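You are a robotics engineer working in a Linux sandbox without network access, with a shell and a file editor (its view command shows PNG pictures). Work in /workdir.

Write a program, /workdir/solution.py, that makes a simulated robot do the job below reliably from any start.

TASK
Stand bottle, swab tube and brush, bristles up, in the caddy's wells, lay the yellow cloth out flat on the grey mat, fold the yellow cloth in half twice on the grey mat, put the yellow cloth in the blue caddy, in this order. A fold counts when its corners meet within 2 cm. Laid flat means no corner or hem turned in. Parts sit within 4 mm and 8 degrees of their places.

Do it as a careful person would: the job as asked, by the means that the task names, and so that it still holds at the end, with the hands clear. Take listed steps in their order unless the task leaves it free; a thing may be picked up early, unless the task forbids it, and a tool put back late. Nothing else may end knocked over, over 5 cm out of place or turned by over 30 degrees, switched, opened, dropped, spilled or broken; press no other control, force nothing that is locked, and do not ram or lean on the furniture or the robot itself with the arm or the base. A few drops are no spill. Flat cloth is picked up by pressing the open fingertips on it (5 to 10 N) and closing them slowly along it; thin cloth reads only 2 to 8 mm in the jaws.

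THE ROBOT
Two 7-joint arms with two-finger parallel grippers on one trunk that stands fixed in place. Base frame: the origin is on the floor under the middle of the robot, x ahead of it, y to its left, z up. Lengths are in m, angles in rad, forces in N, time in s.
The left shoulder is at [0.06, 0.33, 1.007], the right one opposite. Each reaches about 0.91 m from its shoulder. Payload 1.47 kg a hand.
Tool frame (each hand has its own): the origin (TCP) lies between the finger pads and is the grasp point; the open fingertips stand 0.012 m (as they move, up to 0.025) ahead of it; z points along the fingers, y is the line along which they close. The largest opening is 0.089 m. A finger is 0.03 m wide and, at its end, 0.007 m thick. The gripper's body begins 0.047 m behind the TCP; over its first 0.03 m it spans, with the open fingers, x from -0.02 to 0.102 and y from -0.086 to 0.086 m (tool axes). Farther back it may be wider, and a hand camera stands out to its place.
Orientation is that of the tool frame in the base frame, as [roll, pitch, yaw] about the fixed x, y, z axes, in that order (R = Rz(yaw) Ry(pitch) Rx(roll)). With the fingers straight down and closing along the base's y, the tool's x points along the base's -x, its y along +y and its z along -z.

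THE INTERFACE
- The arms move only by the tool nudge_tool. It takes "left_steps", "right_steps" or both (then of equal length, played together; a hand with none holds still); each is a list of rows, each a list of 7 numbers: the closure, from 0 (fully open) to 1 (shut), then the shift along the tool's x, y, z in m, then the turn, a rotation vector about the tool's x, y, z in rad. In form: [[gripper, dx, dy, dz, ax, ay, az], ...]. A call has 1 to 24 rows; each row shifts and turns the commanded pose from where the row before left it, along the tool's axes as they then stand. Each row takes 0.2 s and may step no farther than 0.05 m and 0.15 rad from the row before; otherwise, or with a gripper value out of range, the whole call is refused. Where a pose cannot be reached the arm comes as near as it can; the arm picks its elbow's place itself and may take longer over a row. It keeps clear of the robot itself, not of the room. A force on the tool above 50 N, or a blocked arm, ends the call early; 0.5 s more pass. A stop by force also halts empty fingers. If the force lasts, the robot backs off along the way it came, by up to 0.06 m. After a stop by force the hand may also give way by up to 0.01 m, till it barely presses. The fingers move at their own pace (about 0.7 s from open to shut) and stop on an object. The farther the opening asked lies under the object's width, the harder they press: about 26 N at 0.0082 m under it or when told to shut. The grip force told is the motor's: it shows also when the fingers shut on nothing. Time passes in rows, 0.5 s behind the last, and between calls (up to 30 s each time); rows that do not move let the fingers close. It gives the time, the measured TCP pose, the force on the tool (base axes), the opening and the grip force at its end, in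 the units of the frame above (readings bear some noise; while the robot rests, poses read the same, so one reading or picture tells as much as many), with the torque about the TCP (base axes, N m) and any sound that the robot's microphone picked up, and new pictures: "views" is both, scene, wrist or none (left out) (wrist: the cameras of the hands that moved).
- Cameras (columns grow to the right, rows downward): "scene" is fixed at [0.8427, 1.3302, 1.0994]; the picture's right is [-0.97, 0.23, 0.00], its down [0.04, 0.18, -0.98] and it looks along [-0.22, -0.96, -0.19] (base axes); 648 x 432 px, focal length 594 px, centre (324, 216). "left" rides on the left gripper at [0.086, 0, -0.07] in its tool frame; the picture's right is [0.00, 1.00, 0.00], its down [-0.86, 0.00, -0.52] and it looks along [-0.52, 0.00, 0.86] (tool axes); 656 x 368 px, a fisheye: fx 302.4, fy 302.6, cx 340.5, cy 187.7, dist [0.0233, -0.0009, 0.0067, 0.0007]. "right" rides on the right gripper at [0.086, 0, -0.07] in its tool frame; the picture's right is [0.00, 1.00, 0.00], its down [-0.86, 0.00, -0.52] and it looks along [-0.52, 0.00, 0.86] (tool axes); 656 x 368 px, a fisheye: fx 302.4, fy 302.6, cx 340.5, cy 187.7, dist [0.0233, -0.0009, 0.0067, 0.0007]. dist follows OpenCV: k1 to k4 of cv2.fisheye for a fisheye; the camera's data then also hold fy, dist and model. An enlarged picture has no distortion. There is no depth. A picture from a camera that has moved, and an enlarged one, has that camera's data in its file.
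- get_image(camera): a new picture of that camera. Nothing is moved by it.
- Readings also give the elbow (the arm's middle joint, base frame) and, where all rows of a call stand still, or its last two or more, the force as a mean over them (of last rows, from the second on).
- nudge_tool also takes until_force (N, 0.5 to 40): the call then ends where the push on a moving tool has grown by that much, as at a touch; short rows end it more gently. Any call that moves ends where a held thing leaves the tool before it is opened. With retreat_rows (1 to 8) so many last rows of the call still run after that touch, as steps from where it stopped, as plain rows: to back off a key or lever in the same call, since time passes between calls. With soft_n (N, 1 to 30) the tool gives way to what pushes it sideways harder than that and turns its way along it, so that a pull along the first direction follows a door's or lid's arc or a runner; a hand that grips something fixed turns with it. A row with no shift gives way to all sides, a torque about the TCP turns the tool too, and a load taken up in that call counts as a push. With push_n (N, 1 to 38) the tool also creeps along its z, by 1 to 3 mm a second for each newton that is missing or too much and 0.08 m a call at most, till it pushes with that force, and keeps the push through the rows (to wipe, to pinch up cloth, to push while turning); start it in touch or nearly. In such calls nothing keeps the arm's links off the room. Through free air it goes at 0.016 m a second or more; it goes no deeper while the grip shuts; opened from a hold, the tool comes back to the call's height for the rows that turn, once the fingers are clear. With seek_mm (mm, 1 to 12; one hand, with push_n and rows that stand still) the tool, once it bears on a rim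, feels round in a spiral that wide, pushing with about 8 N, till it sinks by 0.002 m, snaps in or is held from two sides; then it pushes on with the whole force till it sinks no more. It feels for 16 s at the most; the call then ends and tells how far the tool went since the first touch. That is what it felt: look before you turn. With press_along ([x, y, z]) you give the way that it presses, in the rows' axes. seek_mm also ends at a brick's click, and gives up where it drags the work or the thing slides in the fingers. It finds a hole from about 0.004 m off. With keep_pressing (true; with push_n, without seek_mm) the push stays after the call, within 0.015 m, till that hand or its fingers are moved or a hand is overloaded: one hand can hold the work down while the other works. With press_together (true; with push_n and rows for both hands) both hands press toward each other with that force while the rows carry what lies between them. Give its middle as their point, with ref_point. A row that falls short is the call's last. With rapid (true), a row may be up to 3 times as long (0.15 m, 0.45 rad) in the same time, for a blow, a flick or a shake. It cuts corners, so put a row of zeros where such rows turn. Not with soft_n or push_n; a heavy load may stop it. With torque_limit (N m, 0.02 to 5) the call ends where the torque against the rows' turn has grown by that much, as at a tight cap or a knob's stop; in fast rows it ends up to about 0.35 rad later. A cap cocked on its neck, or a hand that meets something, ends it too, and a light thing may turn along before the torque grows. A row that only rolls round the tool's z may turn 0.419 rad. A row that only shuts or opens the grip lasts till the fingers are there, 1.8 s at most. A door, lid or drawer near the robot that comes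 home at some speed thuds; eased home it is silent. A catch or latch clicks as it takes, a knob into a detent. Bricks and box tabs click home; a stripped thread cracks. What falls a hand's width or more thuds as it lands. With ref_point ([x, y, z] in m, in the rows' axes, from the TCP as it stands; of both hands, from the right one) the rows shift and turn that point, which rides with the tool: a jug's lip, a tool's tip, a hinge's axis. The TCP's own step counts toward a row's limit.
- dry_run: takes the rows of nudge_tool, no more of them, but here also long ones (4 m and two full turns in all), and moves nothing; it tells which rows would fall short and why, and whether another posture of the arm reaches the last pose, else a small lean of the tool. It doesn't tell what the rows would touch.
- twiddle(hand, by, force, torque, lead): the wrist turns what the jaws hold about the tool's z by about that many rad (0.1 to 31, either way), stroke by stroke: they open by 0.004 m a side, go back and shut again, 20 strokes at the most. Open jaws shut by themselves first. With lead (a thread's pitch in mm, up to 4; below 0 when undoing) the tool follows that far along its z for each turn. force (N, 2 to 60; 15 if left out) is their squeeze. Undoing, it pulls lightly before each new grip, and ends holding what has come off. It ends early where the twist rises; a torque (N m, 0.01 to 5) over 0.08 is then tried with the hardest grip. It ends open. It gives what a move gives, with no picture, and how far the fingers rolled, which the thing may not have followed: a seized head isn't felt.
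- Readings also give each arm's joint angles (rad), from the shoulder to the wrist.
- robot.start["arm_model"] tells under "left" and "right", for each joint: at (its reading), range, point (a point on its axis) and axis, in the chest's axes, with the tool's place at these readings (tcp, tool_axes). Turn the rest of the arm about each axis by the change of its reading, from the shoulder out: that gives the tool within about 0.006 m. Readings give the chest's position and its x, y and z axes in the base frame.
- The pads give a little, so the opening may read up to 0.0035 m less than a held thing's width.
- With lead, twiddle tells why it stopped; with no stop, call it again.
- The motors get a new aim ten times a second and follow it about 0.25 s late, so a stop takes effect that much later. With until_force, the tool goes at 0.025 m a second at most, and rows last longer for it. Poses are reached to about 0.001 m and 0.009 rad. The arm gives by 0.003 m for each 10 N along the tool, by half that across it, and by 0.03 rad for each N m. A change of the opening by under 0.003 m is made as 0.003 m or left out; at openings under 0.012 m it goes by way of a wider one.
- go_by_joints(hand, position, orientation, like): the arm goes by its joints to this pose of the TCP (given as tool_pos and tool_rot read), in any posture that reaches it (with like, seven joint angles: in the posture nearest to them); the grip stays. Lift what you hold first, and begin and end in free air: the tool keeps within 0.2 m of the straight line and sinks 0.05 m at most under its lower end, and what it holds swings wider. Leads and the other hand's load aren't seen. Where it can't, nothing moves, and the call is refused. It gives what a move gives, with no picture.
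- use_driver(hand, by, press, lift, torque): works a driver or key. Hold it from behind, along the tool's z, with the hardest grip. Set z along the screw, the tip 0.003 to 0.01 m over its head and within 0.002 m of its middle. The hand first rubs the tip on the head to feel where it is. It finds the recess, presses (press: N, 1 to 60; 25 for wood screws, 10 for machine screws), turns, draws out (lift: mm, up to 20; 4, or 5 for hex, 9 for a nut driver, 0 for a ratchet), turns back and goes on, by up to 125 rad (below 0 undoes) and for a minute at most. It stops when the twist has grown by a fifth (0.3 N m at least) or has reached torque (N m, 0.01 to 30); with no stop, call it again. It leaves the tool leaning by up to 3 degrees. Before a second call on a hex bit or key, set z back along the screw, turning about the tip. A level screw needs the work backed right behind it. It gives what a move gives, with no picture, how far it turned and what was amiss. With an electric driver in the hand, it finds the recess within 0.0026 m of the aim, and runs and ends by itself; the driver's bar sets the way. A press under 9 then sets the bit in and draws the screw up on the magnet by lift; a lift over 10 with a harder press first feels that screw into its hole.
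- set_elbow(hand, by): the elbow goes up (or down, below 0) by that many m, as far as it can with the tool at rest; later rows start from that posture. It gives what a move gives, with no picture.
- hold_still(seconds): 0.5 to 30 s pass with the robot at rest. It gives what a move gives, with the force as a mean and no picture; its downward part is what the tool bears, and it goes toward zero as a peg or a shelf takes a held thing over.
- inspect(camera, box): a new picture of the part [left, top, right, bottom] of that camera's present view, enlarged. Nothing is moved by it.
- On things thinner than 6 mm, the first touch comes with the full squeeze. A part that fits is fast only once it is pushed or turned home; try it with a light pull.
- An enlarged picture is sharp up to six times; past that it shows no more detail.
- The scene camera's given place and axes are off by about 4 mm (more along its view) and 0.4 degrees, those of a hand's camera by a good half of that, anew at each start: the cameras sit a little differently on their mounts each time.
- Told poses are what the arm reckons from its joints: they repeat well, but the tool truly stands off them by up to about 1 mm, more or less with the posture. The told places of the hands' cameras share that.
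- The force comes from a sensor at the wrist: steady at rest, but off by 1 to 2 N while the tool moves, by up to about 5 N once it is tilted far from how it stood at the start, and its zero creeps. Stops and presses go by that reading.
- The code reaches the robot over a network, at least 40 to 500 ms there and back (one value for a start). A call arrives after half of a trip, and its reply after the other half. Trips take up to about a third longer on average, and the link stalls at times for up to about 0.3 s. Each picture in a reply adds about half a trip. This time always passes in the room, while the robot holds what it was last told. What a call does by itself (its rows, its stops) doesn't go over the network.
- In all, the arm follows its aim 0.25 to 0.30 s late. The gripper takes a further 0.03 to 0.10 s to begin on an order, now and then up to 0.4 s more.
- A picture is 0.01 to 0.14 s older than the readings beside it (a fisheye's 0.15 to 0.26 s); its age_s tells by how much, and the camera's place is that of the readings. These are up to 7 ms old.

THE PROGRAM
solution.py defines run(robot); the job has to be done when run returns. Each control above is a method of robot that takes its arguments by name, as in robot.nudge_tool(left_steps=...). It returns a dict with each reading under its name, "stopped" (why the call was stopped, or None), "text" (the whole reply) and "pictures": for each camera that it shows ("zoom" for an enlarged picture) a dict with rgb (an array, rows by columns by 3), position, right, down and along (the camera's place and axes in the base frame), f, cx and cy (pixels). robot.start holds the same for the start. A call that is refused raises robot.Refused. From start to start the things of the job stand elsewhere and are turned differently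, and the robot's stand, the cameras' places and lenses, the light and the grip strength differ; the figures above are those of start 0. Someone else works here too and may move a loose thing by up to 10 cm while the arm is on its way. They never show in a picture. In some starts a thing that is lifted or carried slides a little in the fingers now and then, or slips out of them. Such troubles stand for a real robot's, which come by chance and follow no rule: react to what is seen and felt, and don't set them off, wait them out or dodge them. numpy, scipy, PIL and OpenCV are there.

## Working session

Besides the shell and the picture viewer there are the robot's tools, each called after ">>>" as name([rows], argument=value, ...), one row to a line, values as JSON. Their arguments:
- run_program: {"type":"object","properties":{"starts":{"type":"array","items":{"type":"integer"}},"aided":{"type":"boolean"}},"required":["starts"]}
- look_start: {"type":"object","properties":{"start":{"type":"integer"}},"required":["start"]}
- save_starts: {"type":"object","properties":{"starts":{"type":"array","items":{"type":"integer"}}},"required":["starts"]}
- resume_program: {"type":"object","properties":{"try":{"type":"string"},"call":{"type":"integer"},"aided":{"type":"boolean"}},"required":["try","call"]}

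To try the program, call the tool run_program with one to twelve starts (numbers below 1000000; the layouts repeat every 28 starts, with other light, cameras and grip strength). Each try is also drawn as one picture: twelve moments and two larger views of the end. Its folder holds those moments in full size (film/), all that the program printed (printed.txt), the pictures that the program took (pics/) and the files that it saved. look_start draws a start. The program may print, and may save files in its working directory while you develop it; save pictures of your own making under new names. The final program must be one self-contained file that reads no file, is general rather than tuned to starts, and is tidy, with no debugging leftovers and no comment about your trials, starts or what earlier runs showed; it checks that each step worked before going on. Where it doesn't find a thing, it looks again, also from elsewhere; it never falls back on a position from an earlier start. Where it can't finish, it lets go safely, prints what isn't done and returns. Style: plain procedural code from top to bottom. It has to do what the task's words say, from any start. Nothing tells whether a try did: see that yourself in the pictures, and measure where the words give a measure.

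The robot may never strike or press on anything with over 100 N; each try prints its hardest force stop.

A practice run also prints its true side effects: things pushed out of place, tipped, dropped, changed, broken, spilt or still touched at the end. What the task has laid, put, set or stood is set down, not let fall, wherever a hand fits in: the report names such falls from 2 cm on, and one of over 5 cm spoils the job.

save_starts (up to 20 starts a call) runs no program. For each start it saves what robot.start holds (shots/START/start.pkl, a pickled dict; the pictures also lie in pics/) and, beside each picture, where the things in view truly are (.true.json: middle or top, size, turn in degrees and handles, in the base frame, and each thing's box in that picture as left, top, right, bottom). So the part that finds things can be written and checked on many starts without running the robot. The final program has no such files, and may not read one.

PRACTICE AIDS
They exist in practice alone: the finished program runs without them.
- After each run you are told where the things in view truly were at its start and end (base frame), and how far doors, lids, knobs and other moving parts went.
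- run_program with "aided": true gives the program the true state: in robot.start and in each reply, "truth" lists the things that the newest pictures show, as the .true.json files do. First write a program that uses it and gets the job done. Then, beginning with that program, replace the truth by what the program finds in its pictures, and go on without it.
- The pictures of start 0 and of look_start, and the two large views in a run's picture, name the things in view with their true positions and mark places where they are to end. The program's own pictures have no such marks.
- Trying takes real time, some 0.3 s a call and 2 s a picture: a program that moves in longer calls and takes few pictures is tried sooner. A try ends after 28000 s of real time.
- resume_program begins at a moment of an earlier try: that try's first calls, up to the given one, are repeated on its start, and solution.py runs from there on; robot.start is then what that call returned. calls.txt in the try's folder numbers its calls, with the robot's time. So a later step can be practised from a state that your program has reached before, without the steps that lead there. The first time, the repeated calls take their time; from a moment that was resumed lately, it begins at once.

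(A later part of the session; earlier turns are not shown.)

```bash
cd /workdir; cat src/main.py; cat src/d1.py; cat src/c28.py; cat src/cdev.py; cat tools/build.py
```

```text
# ---------------------------------------------------------------- the job

def let_go_of_all():
    """Set down whatever a hand still holds and take both hands clear."""
    for hand in HANDS:
        if GRIP[hand] == 1 and width(hand) > 0.01:
            set_down(hand, "bottle")
    if "wells" in WORLD:
        put_down()
    for hand in HANDS:
        park(hand)


def run(robot):
    RIG.update(robot=robot, left=np.zeros(7), right=np.zeros(7))
    NOW.update(robot.start)
    GRIP.update(left=0.0, right=0.0)
    WORLD.update(table=0.74, table_doubt=0.01, done=[], things={}, heap=np.zeros((0, 4)))
    dev_setup(robot)  # DEV
    try:
        get_ready()
        for name in ITEMS:
            put_away(name)
            show('done ' + name)  # DEV
        put_cloth_away()
        WORLD["done"].append("yellow cloth")
        find_wells_again()
        for name in ITEMS:
            if not in_well(name):
                WORLD["done"].remove(name)
                put_away(name)
    except (Trouble, robot.Refused) as trouble:
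        print("Stopped:", trouble)
    let_go_of_all()
    left_over = [name for name in [*ITEMS, "yellow cloth"] if name not in WORLD["done"]]
    print("Not put away: " + ", ".join(left_over) if left_over else "All is in the caddy.")
    dev_end()  # DEV
def dev_setup(robot):
    VAR.update(t0=_tm.time(), limit=1000, short=0.007)
    print(VAR)

def dev_end():
    cl('end'); print('real', _tm.time()-VAR['t0'], 'sim', NOW['time'])

_find_cloth=find_cloth
def find_cloth():
    if NOW['time']>VAR['limit']: raise Trouble('dev limit')
    return _find_cloth()
def run(robot):
    dev_begin(robot); t0=_tm.time(); n=start_number()
    cloth_only(0); VAR.update(limit=240,radial=np.pi/2*(n in (3,6,13,17,21,23)),gathered=0); print(n,VAR)
    park('left',True); park('right',True)
    try:
        put_cloth_away()
    except Trouble as e:
        print('TROUBLE',e)
    print('real',_tm.time()-t0,NOW['time'])

_one,_two=spread_by_one,spread_by_two
def spread_by_one(view):
    if NOW['time']>60: raise Trouble('dev limit')
    return _one(view)
def spread_by_two(view):
    if NOW['time']>VAR['limit']: raise Trouble('dev limit')
    return _two(view)
def stow(view): raise Trouble('FOLDED')

def press(hand,xy,way,force,secs):
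    p,R=next(filter(None, (touch_pose(hand, xy, bearing(way) + side * np.pi / 2, 0.003) for side in np.sign(cross(way, xy - SHOULDER[hand][:2])) * vec(1, -1))), None)
    travel(hand,p+0.04*UP,R,over=0.06)
    go(hand,p-0.004*UP,R,step=0.004,until_force=4); cl('  under')
    jaws(hand,GRIP[hand],rows=int(secs*5),push_n=force); lift([hand]); jaws(hand,GRIP[hand],rows=3); cl(f'press {force} {secs}')
def more_pats(middle,ahead,left,size):
    c=middle+size[0]/2*ahead+size[1]/2*left
    press('left',c-0.034*ahead-0.008*left,left,5,0.4)
    press('left',c-0.012*ahead-0.004*left,left,12,4.6)
    press('left',c-0.025*ahead-0.021*left,left,20,2)
LAST={'n':0}
_picture=picture
def picture(hand):
    LAST['cam']=_picture(hand); return LAST['cam']

def cl(tag):
    t=truth('cloth')
    if t:
        c=np.array(t['own_corners'])
        d={f'{i}{j}':int(round(1000*norm(c[i]-c[j]))) for i in range(4) for j in range(i+1,4)}
        print('  @'+tag,'open',t.get('lies_open'),'top',t.get('top_z'),str(np.round(c*1000-[0,0,740]).astype(int).tolist()).replace(' ',''),{k:v for k,v in d.items() if v<70} or '')
    return t

def snap(tag):
    LAST['n']+=1; tag=f"{LAST['n']:02d}{tag}"
    t = cl(tag)
    _pk.dump((LAST['cam'], t, {h: pose(h) for h in HANDS}), open(f'snap_{tag}.pkl', 'wb'))

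def side_view(tag, p, half=0.09):
    cam=RIG.setdefault('scene', None) or call('get_image',camera='scene')['pictures']['scene']; RIG['scene']=cam
    d=vec(p)-cam['position']; z=d@cam['along']; u=cam['cx']+cam['f']*(d@cam['right'])/z; v=cam['cy']+cam['f']*(d@cam['down'])/z; h=half*cam['f']/z
    im=call('inspect',camera='scene',box=[int(u-h),int(v-h*0.66),int(u+h),int(v+h*0.66)])['pictures']['zoom']['rgb']
    RIG['n']=RIG.get('n',0)+1
    im=cv2.resize(np.ascontiguousarray(im[...,::-1]),(480,320)); cv2.putText(im,tag,(3,14),0,0.5,(255,0,255),1)
    cv2.imwrite(f"sv_{RIG['n']:02d}.png",im); cl(tag)

def cloth_only(mat_y):
    mat_y=mat_y or (0.13 if start_number() in (1,8,9,16,27) else 0.08)
    WORLD.update(edge=0.495,mat=vec(0.71,mat_y,0),done=[],things={},heap=np.array([[0.75,0.41,0,0]]),
                 wells=np.array([[0.783,-0.178,0.78],[0.783,-0.2475,0.78],[0.783,-0.308,0.78]])+[0,mat_y-0.08,0])

def hand_view(tag,hand):
    im=picture(hand)['rgb']; RIG['n']=RIG.get('n',0)+1
    im=cv2.resize(np.ascontiguousarray(im[100:340,160:520,::-1]),(480,320)); cv2.putText(im,tag+' '+hand,(3,14),0,0.5,(255,0,255),1)
    cv2.imwrite(f"sv_{RIG['n']:02d}.png",im)

VAR={}
def start_number():
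    T={0:(785,421),1:(766,458),2:(773,434),3:(779,399),4:(768,396),5:(767,403),6:(791,406),7:(773,410),8:(743,467),9:(757,437),10:(758,416),11:(774,381),12:(773,393),13:(772,382),14:(798,386),15:(788,373),16:(804,421),17:(791,380),18:(791,410),19:(752,379),20:(749,373),21:(754,369),22:(779,403),23:(769,402),24:(753,368),25:(749,443),26:(723,397),27:(762,438)}
    c=np.array(truth('cloth')['centre'][:2])*1000
    return min(T,key=lambda k:norm(c-T[k]))

def which(robot):
    T={3: [112.6, 111.6, 109.2, 97.4, 98.5, 93.4], 23: [133.1, 129.9, 122.4, 125.3, 123.1, 115.4], 93: [106.8, 97.7, 90.2, 112.8, 104.7, 96.1], 8: [137.9, 127.4, 119.5, 108.9, 101.5, 93.7], 42: [106.7, 102.0, 96.3, 86.4, 76.9, 69.7], 5: [109.2, 101.3, 94.6, 117.9, 110.3, 98.5], 17: [130.9, 122.0, 115.6, 93.6, 86.7, 83.6], 98: [140.4, 135.0, 126.5, 96.0, 86.9, 79.1], 26: [123.3, 120.0, 115.6, 117.3, 108.8, 98.0], 27: [112.5, 107.4, 100.7, 123.7, 116.6, 111.1], 21: [157.7, 150.6, 141.0, 120.6, 115.3, 105.9], 9: [130.8, 122.8, 110.7, 127.0, 122.1, 113.6], 2: [148.7, 136.2, 124.7, 101.3, 87.4, 78.1], 70: [117.4, 112.4, 103.6, 84.5, 78.7, 72.8], 11: [146.6, 134.9, 125.6, 114.8, 103.1, 93.5], 25: [149.7, 138.4, 124.3, 134.8, 127.5, 120.2], 13: [137.9, 136.0, 130.0, 106.8, 102.8, 97.0], 6: [125.9, 120.8, 113.7, 90.2, 84.4, 75.6], 14: [149.0, 141.0, 127.2, 142.3, 133.4, 120.5], 19: [151.5, 135.1, 126.3, 112.7, 101.4, 93.9], 65: [162.6, 154.2, 138.5, 100.6, 95.8, 88.0], 29: [148.7, 146.2, 134.9, 166.1, 158.9, 146.5], 60: [151.7, 146.4, 129.0, 101.3, 96.7, 91.2], 30: [134.0, 128.4, 119.9, 107.5, 101.4, 94.9], 24: [119.5, 112.2, 104.0, 114.1, 106.3, 96.1], 7: [145.0, 131.2, 112.4, 129.2, 121.5, 107.5], 0: [152.9, 147.9, 135.5, 155.9, 144.3, 131.0], 31: [153.7, 144.8, 128.1, 129.1, 117.1, 101.7], 22: [144.0, 135.5, 125.9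, 142.1, 129.2, 116.8], 20: [139.0, 126.2, 109.6, 118.3, 107.8, 94.6], 10: [113.7, 113.9, 113.0, 114.9, 112.0, 105.7], 18: [139.9, 132.1, 119.2, 112.7, 109.7, 103.4], 15: [135.5, 132.6, 125.7, 95.9, 90.7, 83.1], 32: [126.7, 118.7, 115.2, 106.5, 101.4, 100.7], 47: [134.6, 128.5, 120.5, 79.2, 74.7, 70.3], 88: [112.7, 108.6, 101.3, 120.1, 108.4, 93.8], 37: [113.7, 107.2, 96.1, 128.9, 119.2, 103.8], 12: [117.1, 107.6, 92.9, 113.3, 102.1, 89.3], 16: [124.1, 123.4, 116.8, 115.8, 110.9, 95.8], 50: [124.4, 117.5, 108.7, 122.7, 117.1, 108.7], 78: [112.1, 106.9, 94.6, 98.3, 85.0, 70.8], 4: [132.4, 123.8, 114.4, 89.1, 83.9, 77.1], 1: [131.3, 121.2, 108.7, 120.0, 108.2, 97.2], 28: [125.2, 123.6, 119.1, 123.7, 122.1, 112.4]}
    v=np.hstack([robot.start['pictures'][c]['rgb'].mean((0,1)) for c in ('scene','left')])
    return min(T,key=lambda k:norm(T[k]-v))


def closeup(xy):
    look('left', xy - vec(0.02,0.0), 0.2, 0.0); snap('c')


def near_corner(p):
    t=truth('cloth')
    if not t: return ''
    d=np.linalg.norm(np.array(t['own_corners'])[:,:len(p)]-p,axis=1)
    return f'c{d.argmin()}:{d.min()*1000:.0f}'
import sys,pickle
model=pickle.load(open('/workdir/shots/0/start.pkl','rb'))['arm_model']
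out=''
for f in sys.argv[1:]:
    s=open(f'/workdir/src/{f}.py').read()
    if f=='dev': s=s.replace('%r',repr(pickle.dumps(model)),1)
    out+=s+'\n\n'
open('/workdir/solution.py','w').write(out.rstrip()+'\n')
compile(out,'solution.py','exec')
```

```bash
cd /workdir; cat src/base.py; cat src/cloth_see.py
```

```text
"""Stand bottle, swab tube and brush in the caddy, then spread, fold and put away the yellow cloth."""
from itertools import product

import cv2
import numpy as np
from scipy import ndimage, optimize
from scipy.spatial.transform import Rotation as Rot

HANDS = ("left", "right")
SIGN = {"left": 1, "right": -1}
SHOULDER = {"left": np.array([0.06, 0.33, 1.007]), "right": np.array([0.06, -0.33, 1.007])}
UP = np.array([0.0, 0.0, 1.0])
OPEN = 0.089
CAMERA = np.array([0.086, 0.0, -0.07])  # a hand camera's place in its tool frame
LOOK_TILT = 0.545  # the tool's lean at which its camera looks straight down

NOW = {}  # the newest readings
GRIP = {}  # the closure last asked of each hand
RIG = {}  # the robot and what has been measured of its cameras
WORLD = {}  # what has been measured of the bench


class Trouble(Exception):
    """A step cannot be finished."""


# ---------------------------------------------------------------- geometry

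def vec(*parts):
    return np.hstack(parts).astype(float)


def norm(v):
    return float(np.linalg.norm(v))


def unit(v):
    return np.asarray(v, float) / max(norm(v), 1e-9)


def toward(angle):
    return np.array([np.cos(angle), np.sin(angle)])


def bearing(v):
    return float(np.arctan2(v[1], v[0]))


def wrap(angle):
    return (angle + np.pi) % (2 * np.pi) - np.pi


def cross(a, b):
    return a[..., 0] * b[..., 1] - a[..., 1] * b[..., 0]


def rotv(v):
    return Rot.from_rotvec(v).as_matrix()


def lean(heading, tilt):
    """Tool axes with the camera toward heading, the fingers leaning that way by tilt and closing level."""
    return rotv([0, 0, heading]) @ rotv([0, -tilt, 0]) @ np.diag([1.0, -1.0, -1.0])


def outward(hand, xy):
    return bearing(np.asarray(xy)[:2] - SHOULDER[hand][:2])


def spare_reach(hand, p, R):
    """How far the arm is from being stretched out at this tool pose."""
    back = p - 0.247 * R[:, 2] - SHOULDER[hand]
    return 0.649 - norm(back - 0.076 * unit(back - (back @ R[:, 2]) * R[:, 2]))


def tip_ahead(opening):
    """How far the fingertips stand ahead of the TCP."""
    return float(np.interp(opening, [0, 0.022, 0.045, 0.067, OPEN], [0.0246, 0.025, 0.0236, 0.0195, 0.0123]))


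def tip_drop(R, opening):
    """How far the fingertips' lowest corner lies under the TCP."""
    return -R[2, 2] * tip_ahead(opening) + 0.015 * abs(R[2, 0])


def closure(opening):
    return 1 - opening / OPEN


def gap_to_segment(p, a, b):
    t = np.clip((p - a) @ (b - a) / max((b - a) @ (b - a), 1e-12), 0, 1)
    return np.linalg.norm(p - a - np.multiply.outer(t, b - a), axis=-1)


# ---------------------------------------------------------------- motion

def call(name, **args):
    reply = getattr(RIG["robot"], name)(**args)
    NOW.update(reply)
    return reply


def pose(hand):
    return vec(NOW[hand + "_tool_pos"]), Rot.from_euler("xyz", NOW[hand + "_tool_rot"]).as_matrix()


def width(hand):
    return NOW[hand + "_gripper_width"]


def play(rows, **options):
    """Play rows for one or both hands; returns why they were stopped, or None."""
    total = len(next(iter(rows.values())))
    size = int(np.ceil(total / np.ceil(total / 24)))
    for k in range(0, total, size):
        part = {h + "_steps": np.array(rows[h][k:k + size], float).tolist() for h in rows}
        if call("nudge_tool", **part, **options)["stopped"]:
            break
    return NOW["stopped"]


def move(paths, step=0.045, turn=0.14, rest=0, **options):
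    """Follow paths, hand -> [(position, axes), ...]; two hands pass their n-th poses together."""
    at = {h: pose(h) for h in paths}
    rows = {h: [] for h in paths}
    for k in range(max(len(path) for path in paths.values())):
        goal = {h: path[min(k, len(path) - 1)] for h, path in paths.items()}
        spin = {h: Rot.from_matrix(at[h][1].T @ goal[h][1]).as_rotvec() for h in paths}
        n = int(max(max(norm(goal[h][0] - at[h][0]) / step, norm(spin[h]) / turn) for h in paths)) + 1
        for h in paths:
            p, R = at[h]
            for _ in range(n):
                rows[h].append([GRIP[h], *(R.T @ (goal[h][0] - p) / n), *(spin[h] / n)])
                R = R @ rotv(spin[h] / n)
            at[h] = goal[h]
    for h in paths:
        rows[h] += [[GRIP[h], 0, 0, 0, 0, 0, 0]] * rest
    return play(rows, **options)


def go(hand, p, R=None, **options):
    return move({hand: [(p, pose(hand)[1] if R is None else R)]}, **options)


def shift(hand, by, **options):
    return go(hand, pose(hand)[0] + by, **options)


def jaws(hands, to, rows=1, **options):
    """Bring the closure of one hand, or of several, to a value in so many rows."""
    steps = {}
    for h in [hands] if isinstance(hands, str) else hands:
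        steps[h] = [[g, 0, 0, 0, 0, 0, 0] for g in np.linspace(GRIP[h], to, rows + 1)[1:]]
        GRIP[h] = to
    return play(steps, **options)


def within_reach(hand, p, R):
    """p, drawn toward the shoulder as far as the arm needs."""
    p = vec(p)
    while spare_reach(hand, p, R) < 0.012 and norm((p - SHOULDER[hand])[:2]) > 0.3:
        p[:2] -= 0.004 * toward(outward(hand, p))
    return p


def twist(hand, p, R):
    """How far the camera's side is turned from pointing away from the shoulder."""
    return wrap(bearing(np.cross(UP, R[:, 1])) - outward(hand, p))


def unwind(hand, p, R, wrist=None):
    """Go to a pose by the joints, the elbow up and the wrist's joints near the given angles, or else untwisted."""
    like = [-SIGN[hand] * outward(hand, p), 0.1, 0.0, 2.0, *(wrist or (0.0, 0.8, SIGN[hand] * twist(hand, p, R)))]
    try:
        call("go_by_joints", hand=hand, position=p.tolist(), orientation=Rot.from_matrix(R).as_euler("xyz").tolist(), like=like)
    except RIG["robot"].Refused as why:
        print('   refused', why)  # DEV
        go(hand, p, R)


def travel(hand, p, R, over=0.17, **options):
    """Go to a pose by a way that keeps the TCP so far over the bench between its ends."""
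    p0, R0 = pose(hand)
    z = WORLD["table"] + over
    way = [(within_reach(hand, vec(p0[:2], z), R0), R0)] if p0[2] < z - 0.005 else []
    high = within_reach(hand, vec(p[:2], max(p[2], z)), R)
    last = [(p, R)] if norm(p - high) > 0.001 else []
    if abs(twist(hand, p, R)) < 1.7 and abs(twist(hand, p, R) - twist(hand, p0, R0)) < 2.4:
        if move({hand: way + [(high, R)] + last}, **options) or norm(pose(hand)[0] - p) < 0.01:
            return NOW["stopped"]
        print('travel fell short', hand, pose(hand)[0], p, NOW[hand + "_joint angles"])  # DEV
        p0, R0 = pose(hand)
        way = [(within_reach(hand, vec(p0[:2], z), R0), R0)] if p0[2] < z - 0.005 else []
    if way:
        move({hand: way})
    unwind(hand, high, R)
    return move({hand: [(p, R)]}, **options)


def view_pose(hand, xy, height, heading=None):
    """The tool pose that puts the hand's camera so high over xy, or as near as the arm reaches."""
    R = lean(outward(hand, xy) if heading is None else heading, LOOK_TILT)
    return within_reach(hand, vec(xy[:2], WORLD["table"] + height) - R @ CAMERA, R), R


def park_pose(hand):
    xy = vec(0.50, 0.50 if hand == "left" else -0.36)
    return vec(xy, WORLD["table"] + 0.26), lean(0, LOOK_TILT)


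def park(hand, plain=False):
    """Send a hand to its own side; its arm is untwisted there if asked, or if it needs it."""
    if norm(pose(hand)[0] - park_pose(hand)[0]) > 0.02:
        travel(hand, *park_pose(hand))
    joints = NOW[hand + "_joint angles"]
    print('park', hand, joints)  # DEV
    if plain or max(abs(joints[2]), abs(joints[4]), abs(joints[6])) > 1.6:
        unwind(hand, *park_pose(hand))


def other(hand):
    return "right" if hand == "left" else "left"


def make_room(hand, xy):
    """Send the other hand away if it is near where this one is going."""
    if gap_to_segment(pose(other(hand))[0][:2], pose(hand)[0][:2], xy[:2]) < 0.36:
        park(other(hand))


# ---------------------------------------------------------------- pictures

def picture(hand):
    """A picture from a hand at rest, with the measured error of its mount taken out."""
    cam = dict(call("get_image", camera=hand)["pictures"][hand], tool=pose(hand), opening=width(hand))
    return corrected(cam, RIG[hand])


def corrected(cam, error):
    """error: the camera's shift and turn in the tool frame and the share by which its focal length is off."""
    R = cam["tool"][1]
    turn = rotv(R @ error[3:6])
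    out = dict(cam, position=cam["position"] + R @ error[:3], f=cam["f"] * (1 + error[6]), fy=cam["fy"] * (1 + error[6]))
    out.update({k: turn @ cam[k] for k in ("right", "down", "along")})
    return out


def look(hand, xy, height, heading=None):
    make_room(hand, xy)
    GRIP[hand] = 0.0
    travel(hand, *view_pose(hand, xy, height, heading), over=min(0.17, height - 0.104), rest=2)
    return picture(hand)


def project(cam, points):
    d = np.asarray(points, float) - cam["position"]
    x, y, z = d @ cam["right"], d @ cam["down"], d @ cam["along"]
    r = np.hypot(x, y)
    a = np.arctan2(r, z)
    s = a * np.polyval([*cam["dist"][::-1], 1], a * a) / np.maximum(r, 1e-9)
    return np.stack([cam["cx"] + cam["f"] * x * s, cam["cy"] + cam["fy"] * y * s], -1)


def clear_view(cam):
    """The pixels that the hand's own fingers do not hide."""
    mask = np.ones(cam["rgb"].shape[:2], np.uint8)
    p, R = cam["tool"]
    half, tip = cam["opening"] / 2, tip_ahead(cam["opening"])
    for side in (-1, 1):
        for x, y0, y1, z0, z1 in ((0.017, -0.002, 0.01, tip - 0.03, tip + 0.002), (0.018, -0.002, 0.016, tip - 0.06, tip - 0.022),
                                  (0.022, -0.002, 0.04, tip - 0.09, tip - 0.045)):
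            box = np.array([[a, side * (half + b), c] for a in (-x, x) for b in (y0, y1) for c in (z0, z1)])
            cv2.fillConvexPoly(mask, cv2.convexHull(project(cam, p + box @ R.T).astype(np.int32)), 0)
    v, u = np.indices(mask.shape)
    mask[np.hypot(u - cam["cx"], v - cam["cy"]) > 1.08 * cam["f"]] = 0
    return mask


def balanced(cam):
    """The picture scaled so that the white bench reads about 1 in each colour."""
    rgb = cv2.GaussianBlur(cam["rgb"], (0, 0), 0.6).astype(np.float32)
    flat = rgb[::3, ::3].reshape(-1, 3)
    pale = flat[flat.min(1) > 0.68 * flat.max(1)]
    return rgb / pale[pale.sum(1) >= np.percentile(pale.sum(1), 85)].mean(0)


def top_view(cam, z, centre, half, res):
    """The picture as a map of the level plane at z: rows go along x, columns along y."""
    half = np.broadcast_to(half, 2)
    origin = np.asarray(centre)[:2] - half
    X, Y = np.meshgrid(*(origin[i] + res * np.arange(int(2 * half[i] / res) + 1) for i in range(2)), indexing="ij")
    uv = project(cam, np.dstack([X, Y, np.full_like(X, z)])).astype(np.float32)
    rgb = cv2.remap(balanced(cam), uv, None, cv2.INTER_LINEAR)
    seen = cv2.remap(clear_view(cam), uv, None, cv2.INTER_NEAREST) > 0
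    return {"rgb": rgb, "seen": seen, "origin": origin, "res": res, "z": z, "eye": cam["position"]}


def places(view, mask):
    return view["origin"] + view["res"] * np.argwhere(mask)


def sample(view, layer, xy):
    index = np.moveaxis((np.asarray(xy) - view["origin"]) / view["res"], -1, 0)
    return ndimage.map_coordinates(np.asarray(layer, np.float32), index, order=1)


def coloured(view, colour):
    hue, sat, val = cv2.split(cv2.cvtColor(view["rgb"], cv2.COLOR_RGB2HSV))
    mid, span, least = {"red": (0, 16, 0.4), "brown": (32, 16, 0.3), "yellow": (45, 17, 0.3), "cloth": (48, 8, 0.62),
                        "green": (135, 35, 0.25), "blue": (220, 22, 0.35)}[colour]
    return view["seen"] & (np.abs((hue - mid + 180) % 360 - 180) < span) & (sat > least) & (val > 0.1)


def patches(view, mask, least):
    """The connected parts of a mask that cover at least so many square metres, largest first."""
    labels, count = ndimage.label(mask)
    areas = np.bincount(labels.ravel(), minlength=count + 1)[1:] * view["res"] ** 2
    return [labels == k + 1 for k in np.argsort(-areas) if areas[k] >= least]


def opened(view, mask, size):
    n = 2 * int(size / view["res"] / 2) + 1
    return cv2.morphologyEx(mask.astype(np.uint8), cv2.MORPH_OPEN, cv2.getStructuringElement(cv2.MORPH_ELLIPSE, (n, n))) > 0


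def box_of(points):
    """Middle, direction of the long side, length and breadth of the least rectangle round points."""
    c = cv2.boxPoints(cv2.minAreaRect((points * 1000).astype(np.float32))).astype(float) / 1000
    a, b = sorted((c[1] - c[0], c[2] - c[1]), key=norm, reverse=True)
    return c.mean(0), unit(a), norm(a), norm(b)
# ---------------------------------------------------------------- seeing the cloth

SIDE = 0.298
PITCH = 0.002  # the spacing of the points of an outline
SURE = 2.4  # the doubt below which a tip is taken for a true corner


def see_cloth(cam, centre, half, res=0.001):
    """The cloth in a top view: its mask, and its outline as evenly spaced points that run anticlockwise; or None."""
    view = top_view(cam, WORLD["table"] + 0.003, centre, half, res)
    red, green, blue = cv2.split(view["rgb"])
    yellow = (np.minimum(red, green) - blue) / np.maximum(np.maximum(red, green), 0.05)
    x = view["origin"][0] + res * np.arange(len(red))[:, None]
    mask = view["seen"] & (yellow > np.where(x < WORLD["edge"], 0.5, 0.34)) & (red > 0.08) & (green < 1.1 * red)
    mask |= ~opened(view, ~mask, 0.014) & view["seen"] & (yellow > 0.12)  # the sheen on a crest is pale
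    found = [m for m in patches(view, opened(view, mask, 0.003), 0.0006) if np.percentile(yellow[m], 70) > 0.5]
    if not found:
        return None
    mask = ndimage.binary_fill_holes(found[0])
    line = max(cv2.findContours(mask.astype(np.uint8), cv2.RETR_EXTERNAL, cv2.CHAIN_APPROX_NONE)[0], key=len)[:, 0, ::-1]
    line = view["origin"] + res * ndimage.gaussian_filter1d(line.astype(float), 1.2, axis=0, mode="wrap")
    if cross(line, np.roll(line, -1, 0)).sum() < 0:
        line = line[::-1]
    run = np.cumsum(np.linalg.norm(line - np.roll(line, 1, 0), axis=1))
    line = np.column_stack([np.interp(np.arange(0, run[-1], PITCH), run, line[:, i], period=run[-1]) for i in range(2)])
    free = sample(view, ndimage.binary_erosion(view["seen"], iterations=3), line) > 0.9
    view.update(mask=mask, line=line, free=free, area=mask.sum() * res ** 2, middle=places(view, mask).mean(0))
    return view


def fit_line(points):
    """Middle and direction (from the first point on) of the line through points, and their scatter about it."""
    middle = points.mean(0)
    _, size, axes = np.linalg.svd(points - middle, full_matrices=False)
    return middle, axes[0] * np.sign(axes[0] @ (points[-1] - points[0])), size[1] / np.sqrt(len(points))


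def meet(a, u, b, v):
    return a + u * cross(b - a, v) / cross(u, v)


def tips(view):
    """The outline's jutting points; doubt is low where one looks like a true corner that lies flat."""
    line, count = view["line"], len(view["line"])
    back, on = np.roll(line, 9, 0) - line, np.roll(line, -9, 0) - line
    angle = np.arctan2(cross(on, back), (on * back).sum(1)) % (2 * np.pi)
    shade = cv2.GaussianBlur(np.log(view["rgb"][..., 0] + 0.03), (0, 0), 0.0015 / view["res"])
    found = []
    for i in np.flatnonzero((angle == ndimage.minimum_filter1d(angle, 19, mode="wrap")) & (angle < 2.55)):
        arms = [(i + side * np.arange(3, 22)) % count for side in (-1, 1)]
        if not view["free"][np.hstack([arm[:12] for arm in arms])].all():
            continue
        (a, u, rough_a), (b, v, rough_b) = (fit_line(line[arm[view["free"][arm]]]) for arm in arms)
        spread, inward = np.arctan2(cross(v, u), u @ v) % (2 * np.pi), unit(u + v)
        if spread > 2.7:
            continue
        blunt = norm(meet(a, u, b, v) - line[i]) if spread > 0.3 else 0.02
        patch = line[i] + np.array([r * toward(bearing(inward) + t * spread) for r in np.linspace(0.012, 0.045, 8) for t in np.linspace(-0.33, 0.33, 7)])
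        parts = [abs(spread - np.pi / 2) / 0.2, max(blunt - 0.002, 0) / 0.003, (rough_a + rough_b) / 0.0012, sample(view, shade, patch).std() / 0.04]
        found.append({"at": meet(a, u, b, v) if blunt < 0.004 else line[i], "inward": inward, "doubt": sum(parts), "index": i,
                      "parts": np.array(parts),  # DEV
                      })
    return found


def find_cloth():
    """The whole cloth from high above, looking where it was last and then all over the bench."""
    xy = WORLD["cloth"]
    views = [(hand, *v) for pair in zip(*map(survey_poses, HANDS)) for hand, v in zip(HANDS, pair)]
    for wide in [None, None, *views]:
        view = see_cloth(look(*wide), *BENCH, 0.003) if wide else {"middle": xy}
        for _ in range(3):
            if view is None:
                break
            xy = view["middle"]
            view = see_cloth(look("left" if xy[1] > on_mat(0, 0.12)[1] else "right", xy - vec(0.115, 0), 0.45, 0.0), xy, 0.34)
            if view is not None and (view["free"].all() or norm(view["middle"] - xy) < 0.02):
                WORLD["cloth"] = view["middle"]
                view["tips"] = tips(view)
                return view
    raise Trouble("the yellow cloth was not found")


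def likely_corner(view):
    """The point of the outline that is likeliest to be near a corner and easy to reach, and the way into the cloth from it."""
    line = view["line"]
    jut = np.linalg.norm(line - view["middle"], axis=1) - 0.6 * np.maximum(np.linalg.norm(line - SHOULDER["left"][:2], axis=1), 0.55)
    for tip in view["tips"]:
        jut[tip["index"]] += 0.012 * max(4 - tip["doubt"], 0) ** 2
    xy, body = line[np.argmax(jut)], places(view, view["mask"])
    return xy, unit(body[np.linalg.norm(body - xy, axis=1) < 0.06].mean(0) - xy)


def fit_square(view):
    """Middle and turn of the cloth-sized square on whose sides most of the outline lies."""
    line, offsets, best = view["line"] - view["middle"], np.arange(-0.06, 0.06, 0.0015), (-np.inf, None)
    for turn in WORLD["mat"][2] + np.arange(-np.pi / 4, np.pi / 4, 0.012):
        axes = toward(turn + vec(0, np.pi / 2)).T
        beyond = np.abs((line @ axes.T)[..., None] - offsets) - SIDE / 2
        score = (np.exp(-(beyond / 0.004) ** 2) - (beyond > 0.008)).sum(0)
        if score.max(1).sum() > best[0]:
            best = (score.max(1).sum(), vec(view["middle"] + offsets[score.argmax(1)] @ axes, turn))
    return best[1]


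def corners_of(square):
    """The near right, far right, far left and near left corner of a cloth-sized square."""
    ways = toward(square[2] + np.pi / 4 * vec(-3, -1, 1, 3)).T
    return [{"at": square[:2] + SIDE / np.sqrt(2) * way, "inward": -way} for way in ways]


def tip_near(found, corner, within):
    """The tip that best passes for a corner which is expected about there, or None."""
    near = [t for t in found if norm(t["at"] - corner["at"]) < within and t["inward"] @ corner["inward"] > 0.6]
    return min(near, key=lambda t: norm(t["at"] - corner["at"]) + 0.003 * t["doubt"], default=None)


def margin_on_mat(points):
    axes = toward(WORLD["mat"][2] + vec(0, np.pi / 2))
    return MAT / 2 - np.abs((points - on_mat(0, 0)) @ axes).max()


def lies_flat(view, corners):
    """Whether the cloth is on the mat with four flat corners and four straight hems of full length."""
    if None in corners:
        return False
    at = np.array([t["at"] for t in corners])
    sides = np.linalg.norm(at - np.roll(at, 1, 0), axis=1)
    dent = np.min([gap_to_segment(view["line"], at[k - 1], at[k]) for k in range(4)], 0).max()
    skew = abs(norm(at[0] - at[2]) - norm(at[1] - at[3]))
    print('   flat?', sides, f'dent {dent:.4f} skew {skew:.4f} margin {margin_on_mat(at):.4f}', [round(float(t["doubt"]), 1) for t in corners])  # DEV
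    return (np.abs(sides - SIDE).max() < 0.01 and dent < 0.007 and skew < 0.016 and margin_on_mat(view["line"]) > 0.004
            and max(t["doubt"] for t in corners) < 4.5 and view["area"] > 0.955 * SIDE ** 2)


def folded_box(view):
    """The folded cloth as its middle, the directions ahead and to the left along its sides, and its size along these."""
    middle, way, length, breadth = box_of(view["line"])
    if abs(way[1]) < abs(way[0]):
        way, length, breadth = way[::-1] * [-1, 1], breadth, length
    left = way * np.sign(way[1])
    return middle, vec(left[1], -left[0]), left, vec(breadth, length)


def ruffle(view):
    """The sharpest change of shade well inside the outline; rucks and creases make it large."""
    inside = ndimage.distance_transform_edt(view["mask"]) * view["res"]
    weight = (inside > 0.003).astype(np.float32)
    shade = np.log(view["rgb"][..., 0] + 0.03) * weight
    fine, coarse = (cv2.GaussianBlur(shade, (0, 0), blur / view["res"]) / np.maximum(cv2.GaussianBlur(weight, (0, 0), blur / view["res"]), 0.001)
                    for blur in (0.0015, 0.006))
    return np.abs(fine - coarse)[inside > 0.025].max(initial=0)


def lies_folded(view, folds):
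    """Whether the cloth looks folded in half so many times, its top smooth and no layer standing out."""
    size = folded_box(view)[3]
    over = size - vec(SIDE / 2, SIDE / folds)
    print('   folded?', folds, over, round(view["area"] / size.prod(), 3), f'ruffle {ruffle(view):.3f}')  # DEV
    return -0.02 < over.min() and over.max() < 0.02 and view["area"] > 0.88 * size.prod() and ruffle(view) < 0.075
```

```bash
cd /workdir; sed -n 222,240p src/cloth_move.py; bash tools/cl.sh 079 11 200 | sed -n '/ridge/,$p'; echo; bash tools/cl.sh 079 23 200 | sed -n '/ridge/,$p'; cat tools/cl.sh; cat src/dev.py | cut -c1-200
```

```text
        if not draw([abreast(hang, 0.35, span, turn, headings)], rest=3):
            return
    print(f'   span {span:.3f} pull {pull() - slack:.2f}')  # DEV
    span -= 0.004 if pull() - slack > 1.2 else 0.001
    inset = np.clip(SIDE - 0.052 - span, 0, 0.04)  # how much farther inside its corner the left hand holds
    end, aside = ahead * (SIDE / 2 - 0.023 - inset / 2) - 0.006, np.clip(2 * (span - 0.255), 0, 0.07) - 0.004 - inset / 2
    way = ((0.29, 0.32, 0), (0.29, 0.275, 0), (0.245, 0.23, 0), (0.16, 0.145, 0), (0.07, 0.065, 0), (-0.006, 0.028, 0), (0, 0.018, 0.002))
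    draw([abreast(on_mat(end - ahead * back, aside), height, span - loose, turn + ahead * inset / span, headings) for back, height, loose in way], 0.02)
    cl('laid')  # DEV


def open_out(view, reach):
    """Take the trailed cloth's far edge, so far from the left hand, and lay the cloth down drawn away from the robot.

    That uncovers the near one of the hems that run from the left hand. False if the left hand no longer holds the cloth.
    """
    held, turn = fingertips("left")[:2], WORLD["mat"][2] + 0.3
    arm = max(view["line"] - held, key=lambda arm: arm[0] - 10 * abs(norm(arm) - reach))
    heading = bearing(arm) + np.pi / 2
[351.4] ridge l p=[.701 .199 .768] w=.002| r p=[ .702 -.057 .768] w=.002
 @10o [[712,227,5],[712,-65,5],[710,-68,5],[709,227,3]] {03: 4, 12: 4}
LOOK folds 1 area 0.506 t=370
 folded? 1 [.002 .004] 0.981 ruffle 0.019
 @raised [[715,219,5],[702,-26,25],[702,-26,20],[711,221,3]] {03: 5, 12: 5}
[396.1] raised l p=[ .691 -.026 .774] w=.004| r p=[ .576 -0.027 .775] w=.004
 @down [[715,219,6],[703,198,44],[701,194,40],[711,221,3]] {01: 45, 02: 44, 03: 5, 12: 6, 13: 48, 23: 47}
[404.3] down l p=[.693 0.205 .790] w=.004| r p=[.577 .192 .795] w=.004
 @folded [[715,219,6],[706,215,26],[704,192,27],[712,221,3]] {01: 22, 02: 36, 03: 5, 12: 23, 13: 25, 23: 38}
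 @11o [[715,219,6],[706,215,26],[704,192,27],[712,221,3]] {01: 22, 02: 36, 03: 5, 12: 23, 13: 25, 23: 38}
LOOK folds 2 area 0.230 t=421
 folded? 2 [ 0.005 -0.01 ] 0.953 ruffle 0.079
TROUBLE dev limit
real 1378.9315524101257 421.4

[333.0] ridge l p=[.721 .196 .768] w=.002| r p=[ .728 -.059 .768] w=.003
 @10o [[706,-67,3],[710,-68,3],[712,227,3],[709,226,3]] {01: 4, 23: 3}
LOOK folds 1 area 0.486 t=352
 folded? 1 [-.000 .001] 0.974 ruffle 0.031
 @raised [[703,-27,10],[710,-28,22],[716,221,3],[711,223,3]] {01: 14, 23: 5}
[379.1] raised l p=[ .687 -.028 .775] w=.005| r p=[ .574 -0.029 .778] w=.004
 @down [[702,181,29],[711,192,39],[716,221,3],[711,223,3]] {01: 17, 02: 50, 03: 50, 12: 46, 13: 48, 23: 5}
[387.1] down l p=[.690 0.203 .788] w=.004| r p=[.574 .192 .796] w=.003
 @folded [[705,209,23],[708,228,22],[717,220,3],[711,223,3]] {01: 19, 02: 26, 03: 25, 12: 22, 13: 20, 23: 7}
 @11o [[705,209,23],[708,228,22],[717,220,3],[711,223,3]] {01: 19, 02: 26, 03: 25, 12: 22, 13: 20, 23: 7}
LOOK folds 2 area 0.244 t=404
 folded? 2 [.004 .001] 0.937 ruffle 0.036
 @patted [[706,222,18],[708,233,20],[717,220,3],[711,223,3]] {01: 11, 02: 19, 03: 16, 12: 23, 13: 20, 23: 7}
 @ under [[706,224,5],[708,237,14],[717,220,4],[711,223,3]] {01: 16, 02: 12, 03: 5, 12: 22, 13: 18, 23: 7}
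 @press 5 0.4 [[706,221,18],[708,234,19],[717,220,3],[711,223,3]] {01: 13, 02: 19, 03: 16, 12: 23, 13: 20, 23: 7}
 @ under [[707,224,5],[708,239,5],[718,219,4],[712,222,3]] {01: 15, 02: 12, 03: 6, 12: 22, 13: 18, 23: 7}
 @press 12 4.6 [[708,223,15],[708,233,18],[718,220,3],[712,222,3]] {01: 10, 02: 16, 03: 13, 12: 22, 13: 19, 23: 6}
 @ under [[708,224,6],[707,237,13],[718,220,3],[712,222,3]] {01: 15, 02: 11, 03: 5, 12: 23, 13: 19, 23: 6}
 @press 20 2 [[708,223,16],[708,234,17],[718,220,3],[712,223,3]] {01: 11, 02: 17, 03: 14, 12: 22, 13: 18, 23: 7}
 @12o [[708,223,16],[708,234,17],[718,220,3],[712,223,3]] {01: 11, 02: 17, 03: 14, 12: 22, 13: 18, 23: 7}
LOOK folds 2 area 0.252 t=454
 folded? 2 [.005 .007] 0.929 ruffle 0.032
TROUBLE FOLDED
real 1363.8538792133331 453.9
#!/bin/bash
# cl.sh RUN START [from-pattern] : the cloth part of a log, short
(grep -q "done brush" runs/$1_start$2/log.txt && sed -n "/done brush/,\$p" runs/$1_start$2/log.txt || cat runs/$1_start$2/log.txt) | grep -vE "^park|caddy box|moment|pressed|nipped|hover|^\[.*done|in well" | sed -E 's/stop= \| //; s/np.float64//g; s/array//g; s/open [0-9.]* top [0-9.]* //; s/ gf=[^|]*//g; s/\b0\.([0-9]{3})[0-9]+/.\1/g; s/  */ /g' | tr -d "'" | cut -c1-${3:-150}
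import pickle as _pk, time as _tm, os as _os
np.set_printoptions(precision=4, suppress=True, linewidth=200)

_print=print
def print(*a):
    with open('log.txt','a') as f: _print(*a,file=f)


def show(tag, hand=None):
    s = f"[{NOW['time']:.1f}] {tag} stop={(NOW.get('stopped') or '')[:70]}"
    for h in ([hand] if hand else HANDS):
        s += f" | {h[0]} p={pose(h)[0]} w={width(h):.4f} gf={NOW[h+'_gripper_force']} F={NOW[h+'_ft_force']}"
    print(s)


def truth(name):
    for t in NOW.get("truth", []) or []:
        if name in t["name"]:
            return t


def cl(tag):
    t=truth('cloth')
    if t: print('   ',tag,'own',str(t.get('own_corners')).replace(' ',''),'open',t.get('lies_open'),'top',t.get('top_z'), {k:v for k,v in t.items() if k not in ('name','centre','corners','own_corners'
    return t


def dev_begin(robot, **world):
    RIG.update(robot=robot, left=np.zeros(7), right=np.zeros(7))
    NOW.update(robot.start)
    WORLD.update(table=0.74, table_doubt=0.001)
    WORLD.update(world)
    for h in HANDS:
        GRIP[h] = 1.0 if NOW[h + "_gripper_force"] > 4 else float(np.clip(1 - NOW[h + "_gripper_width"] / OPEN, 0, 1))
```

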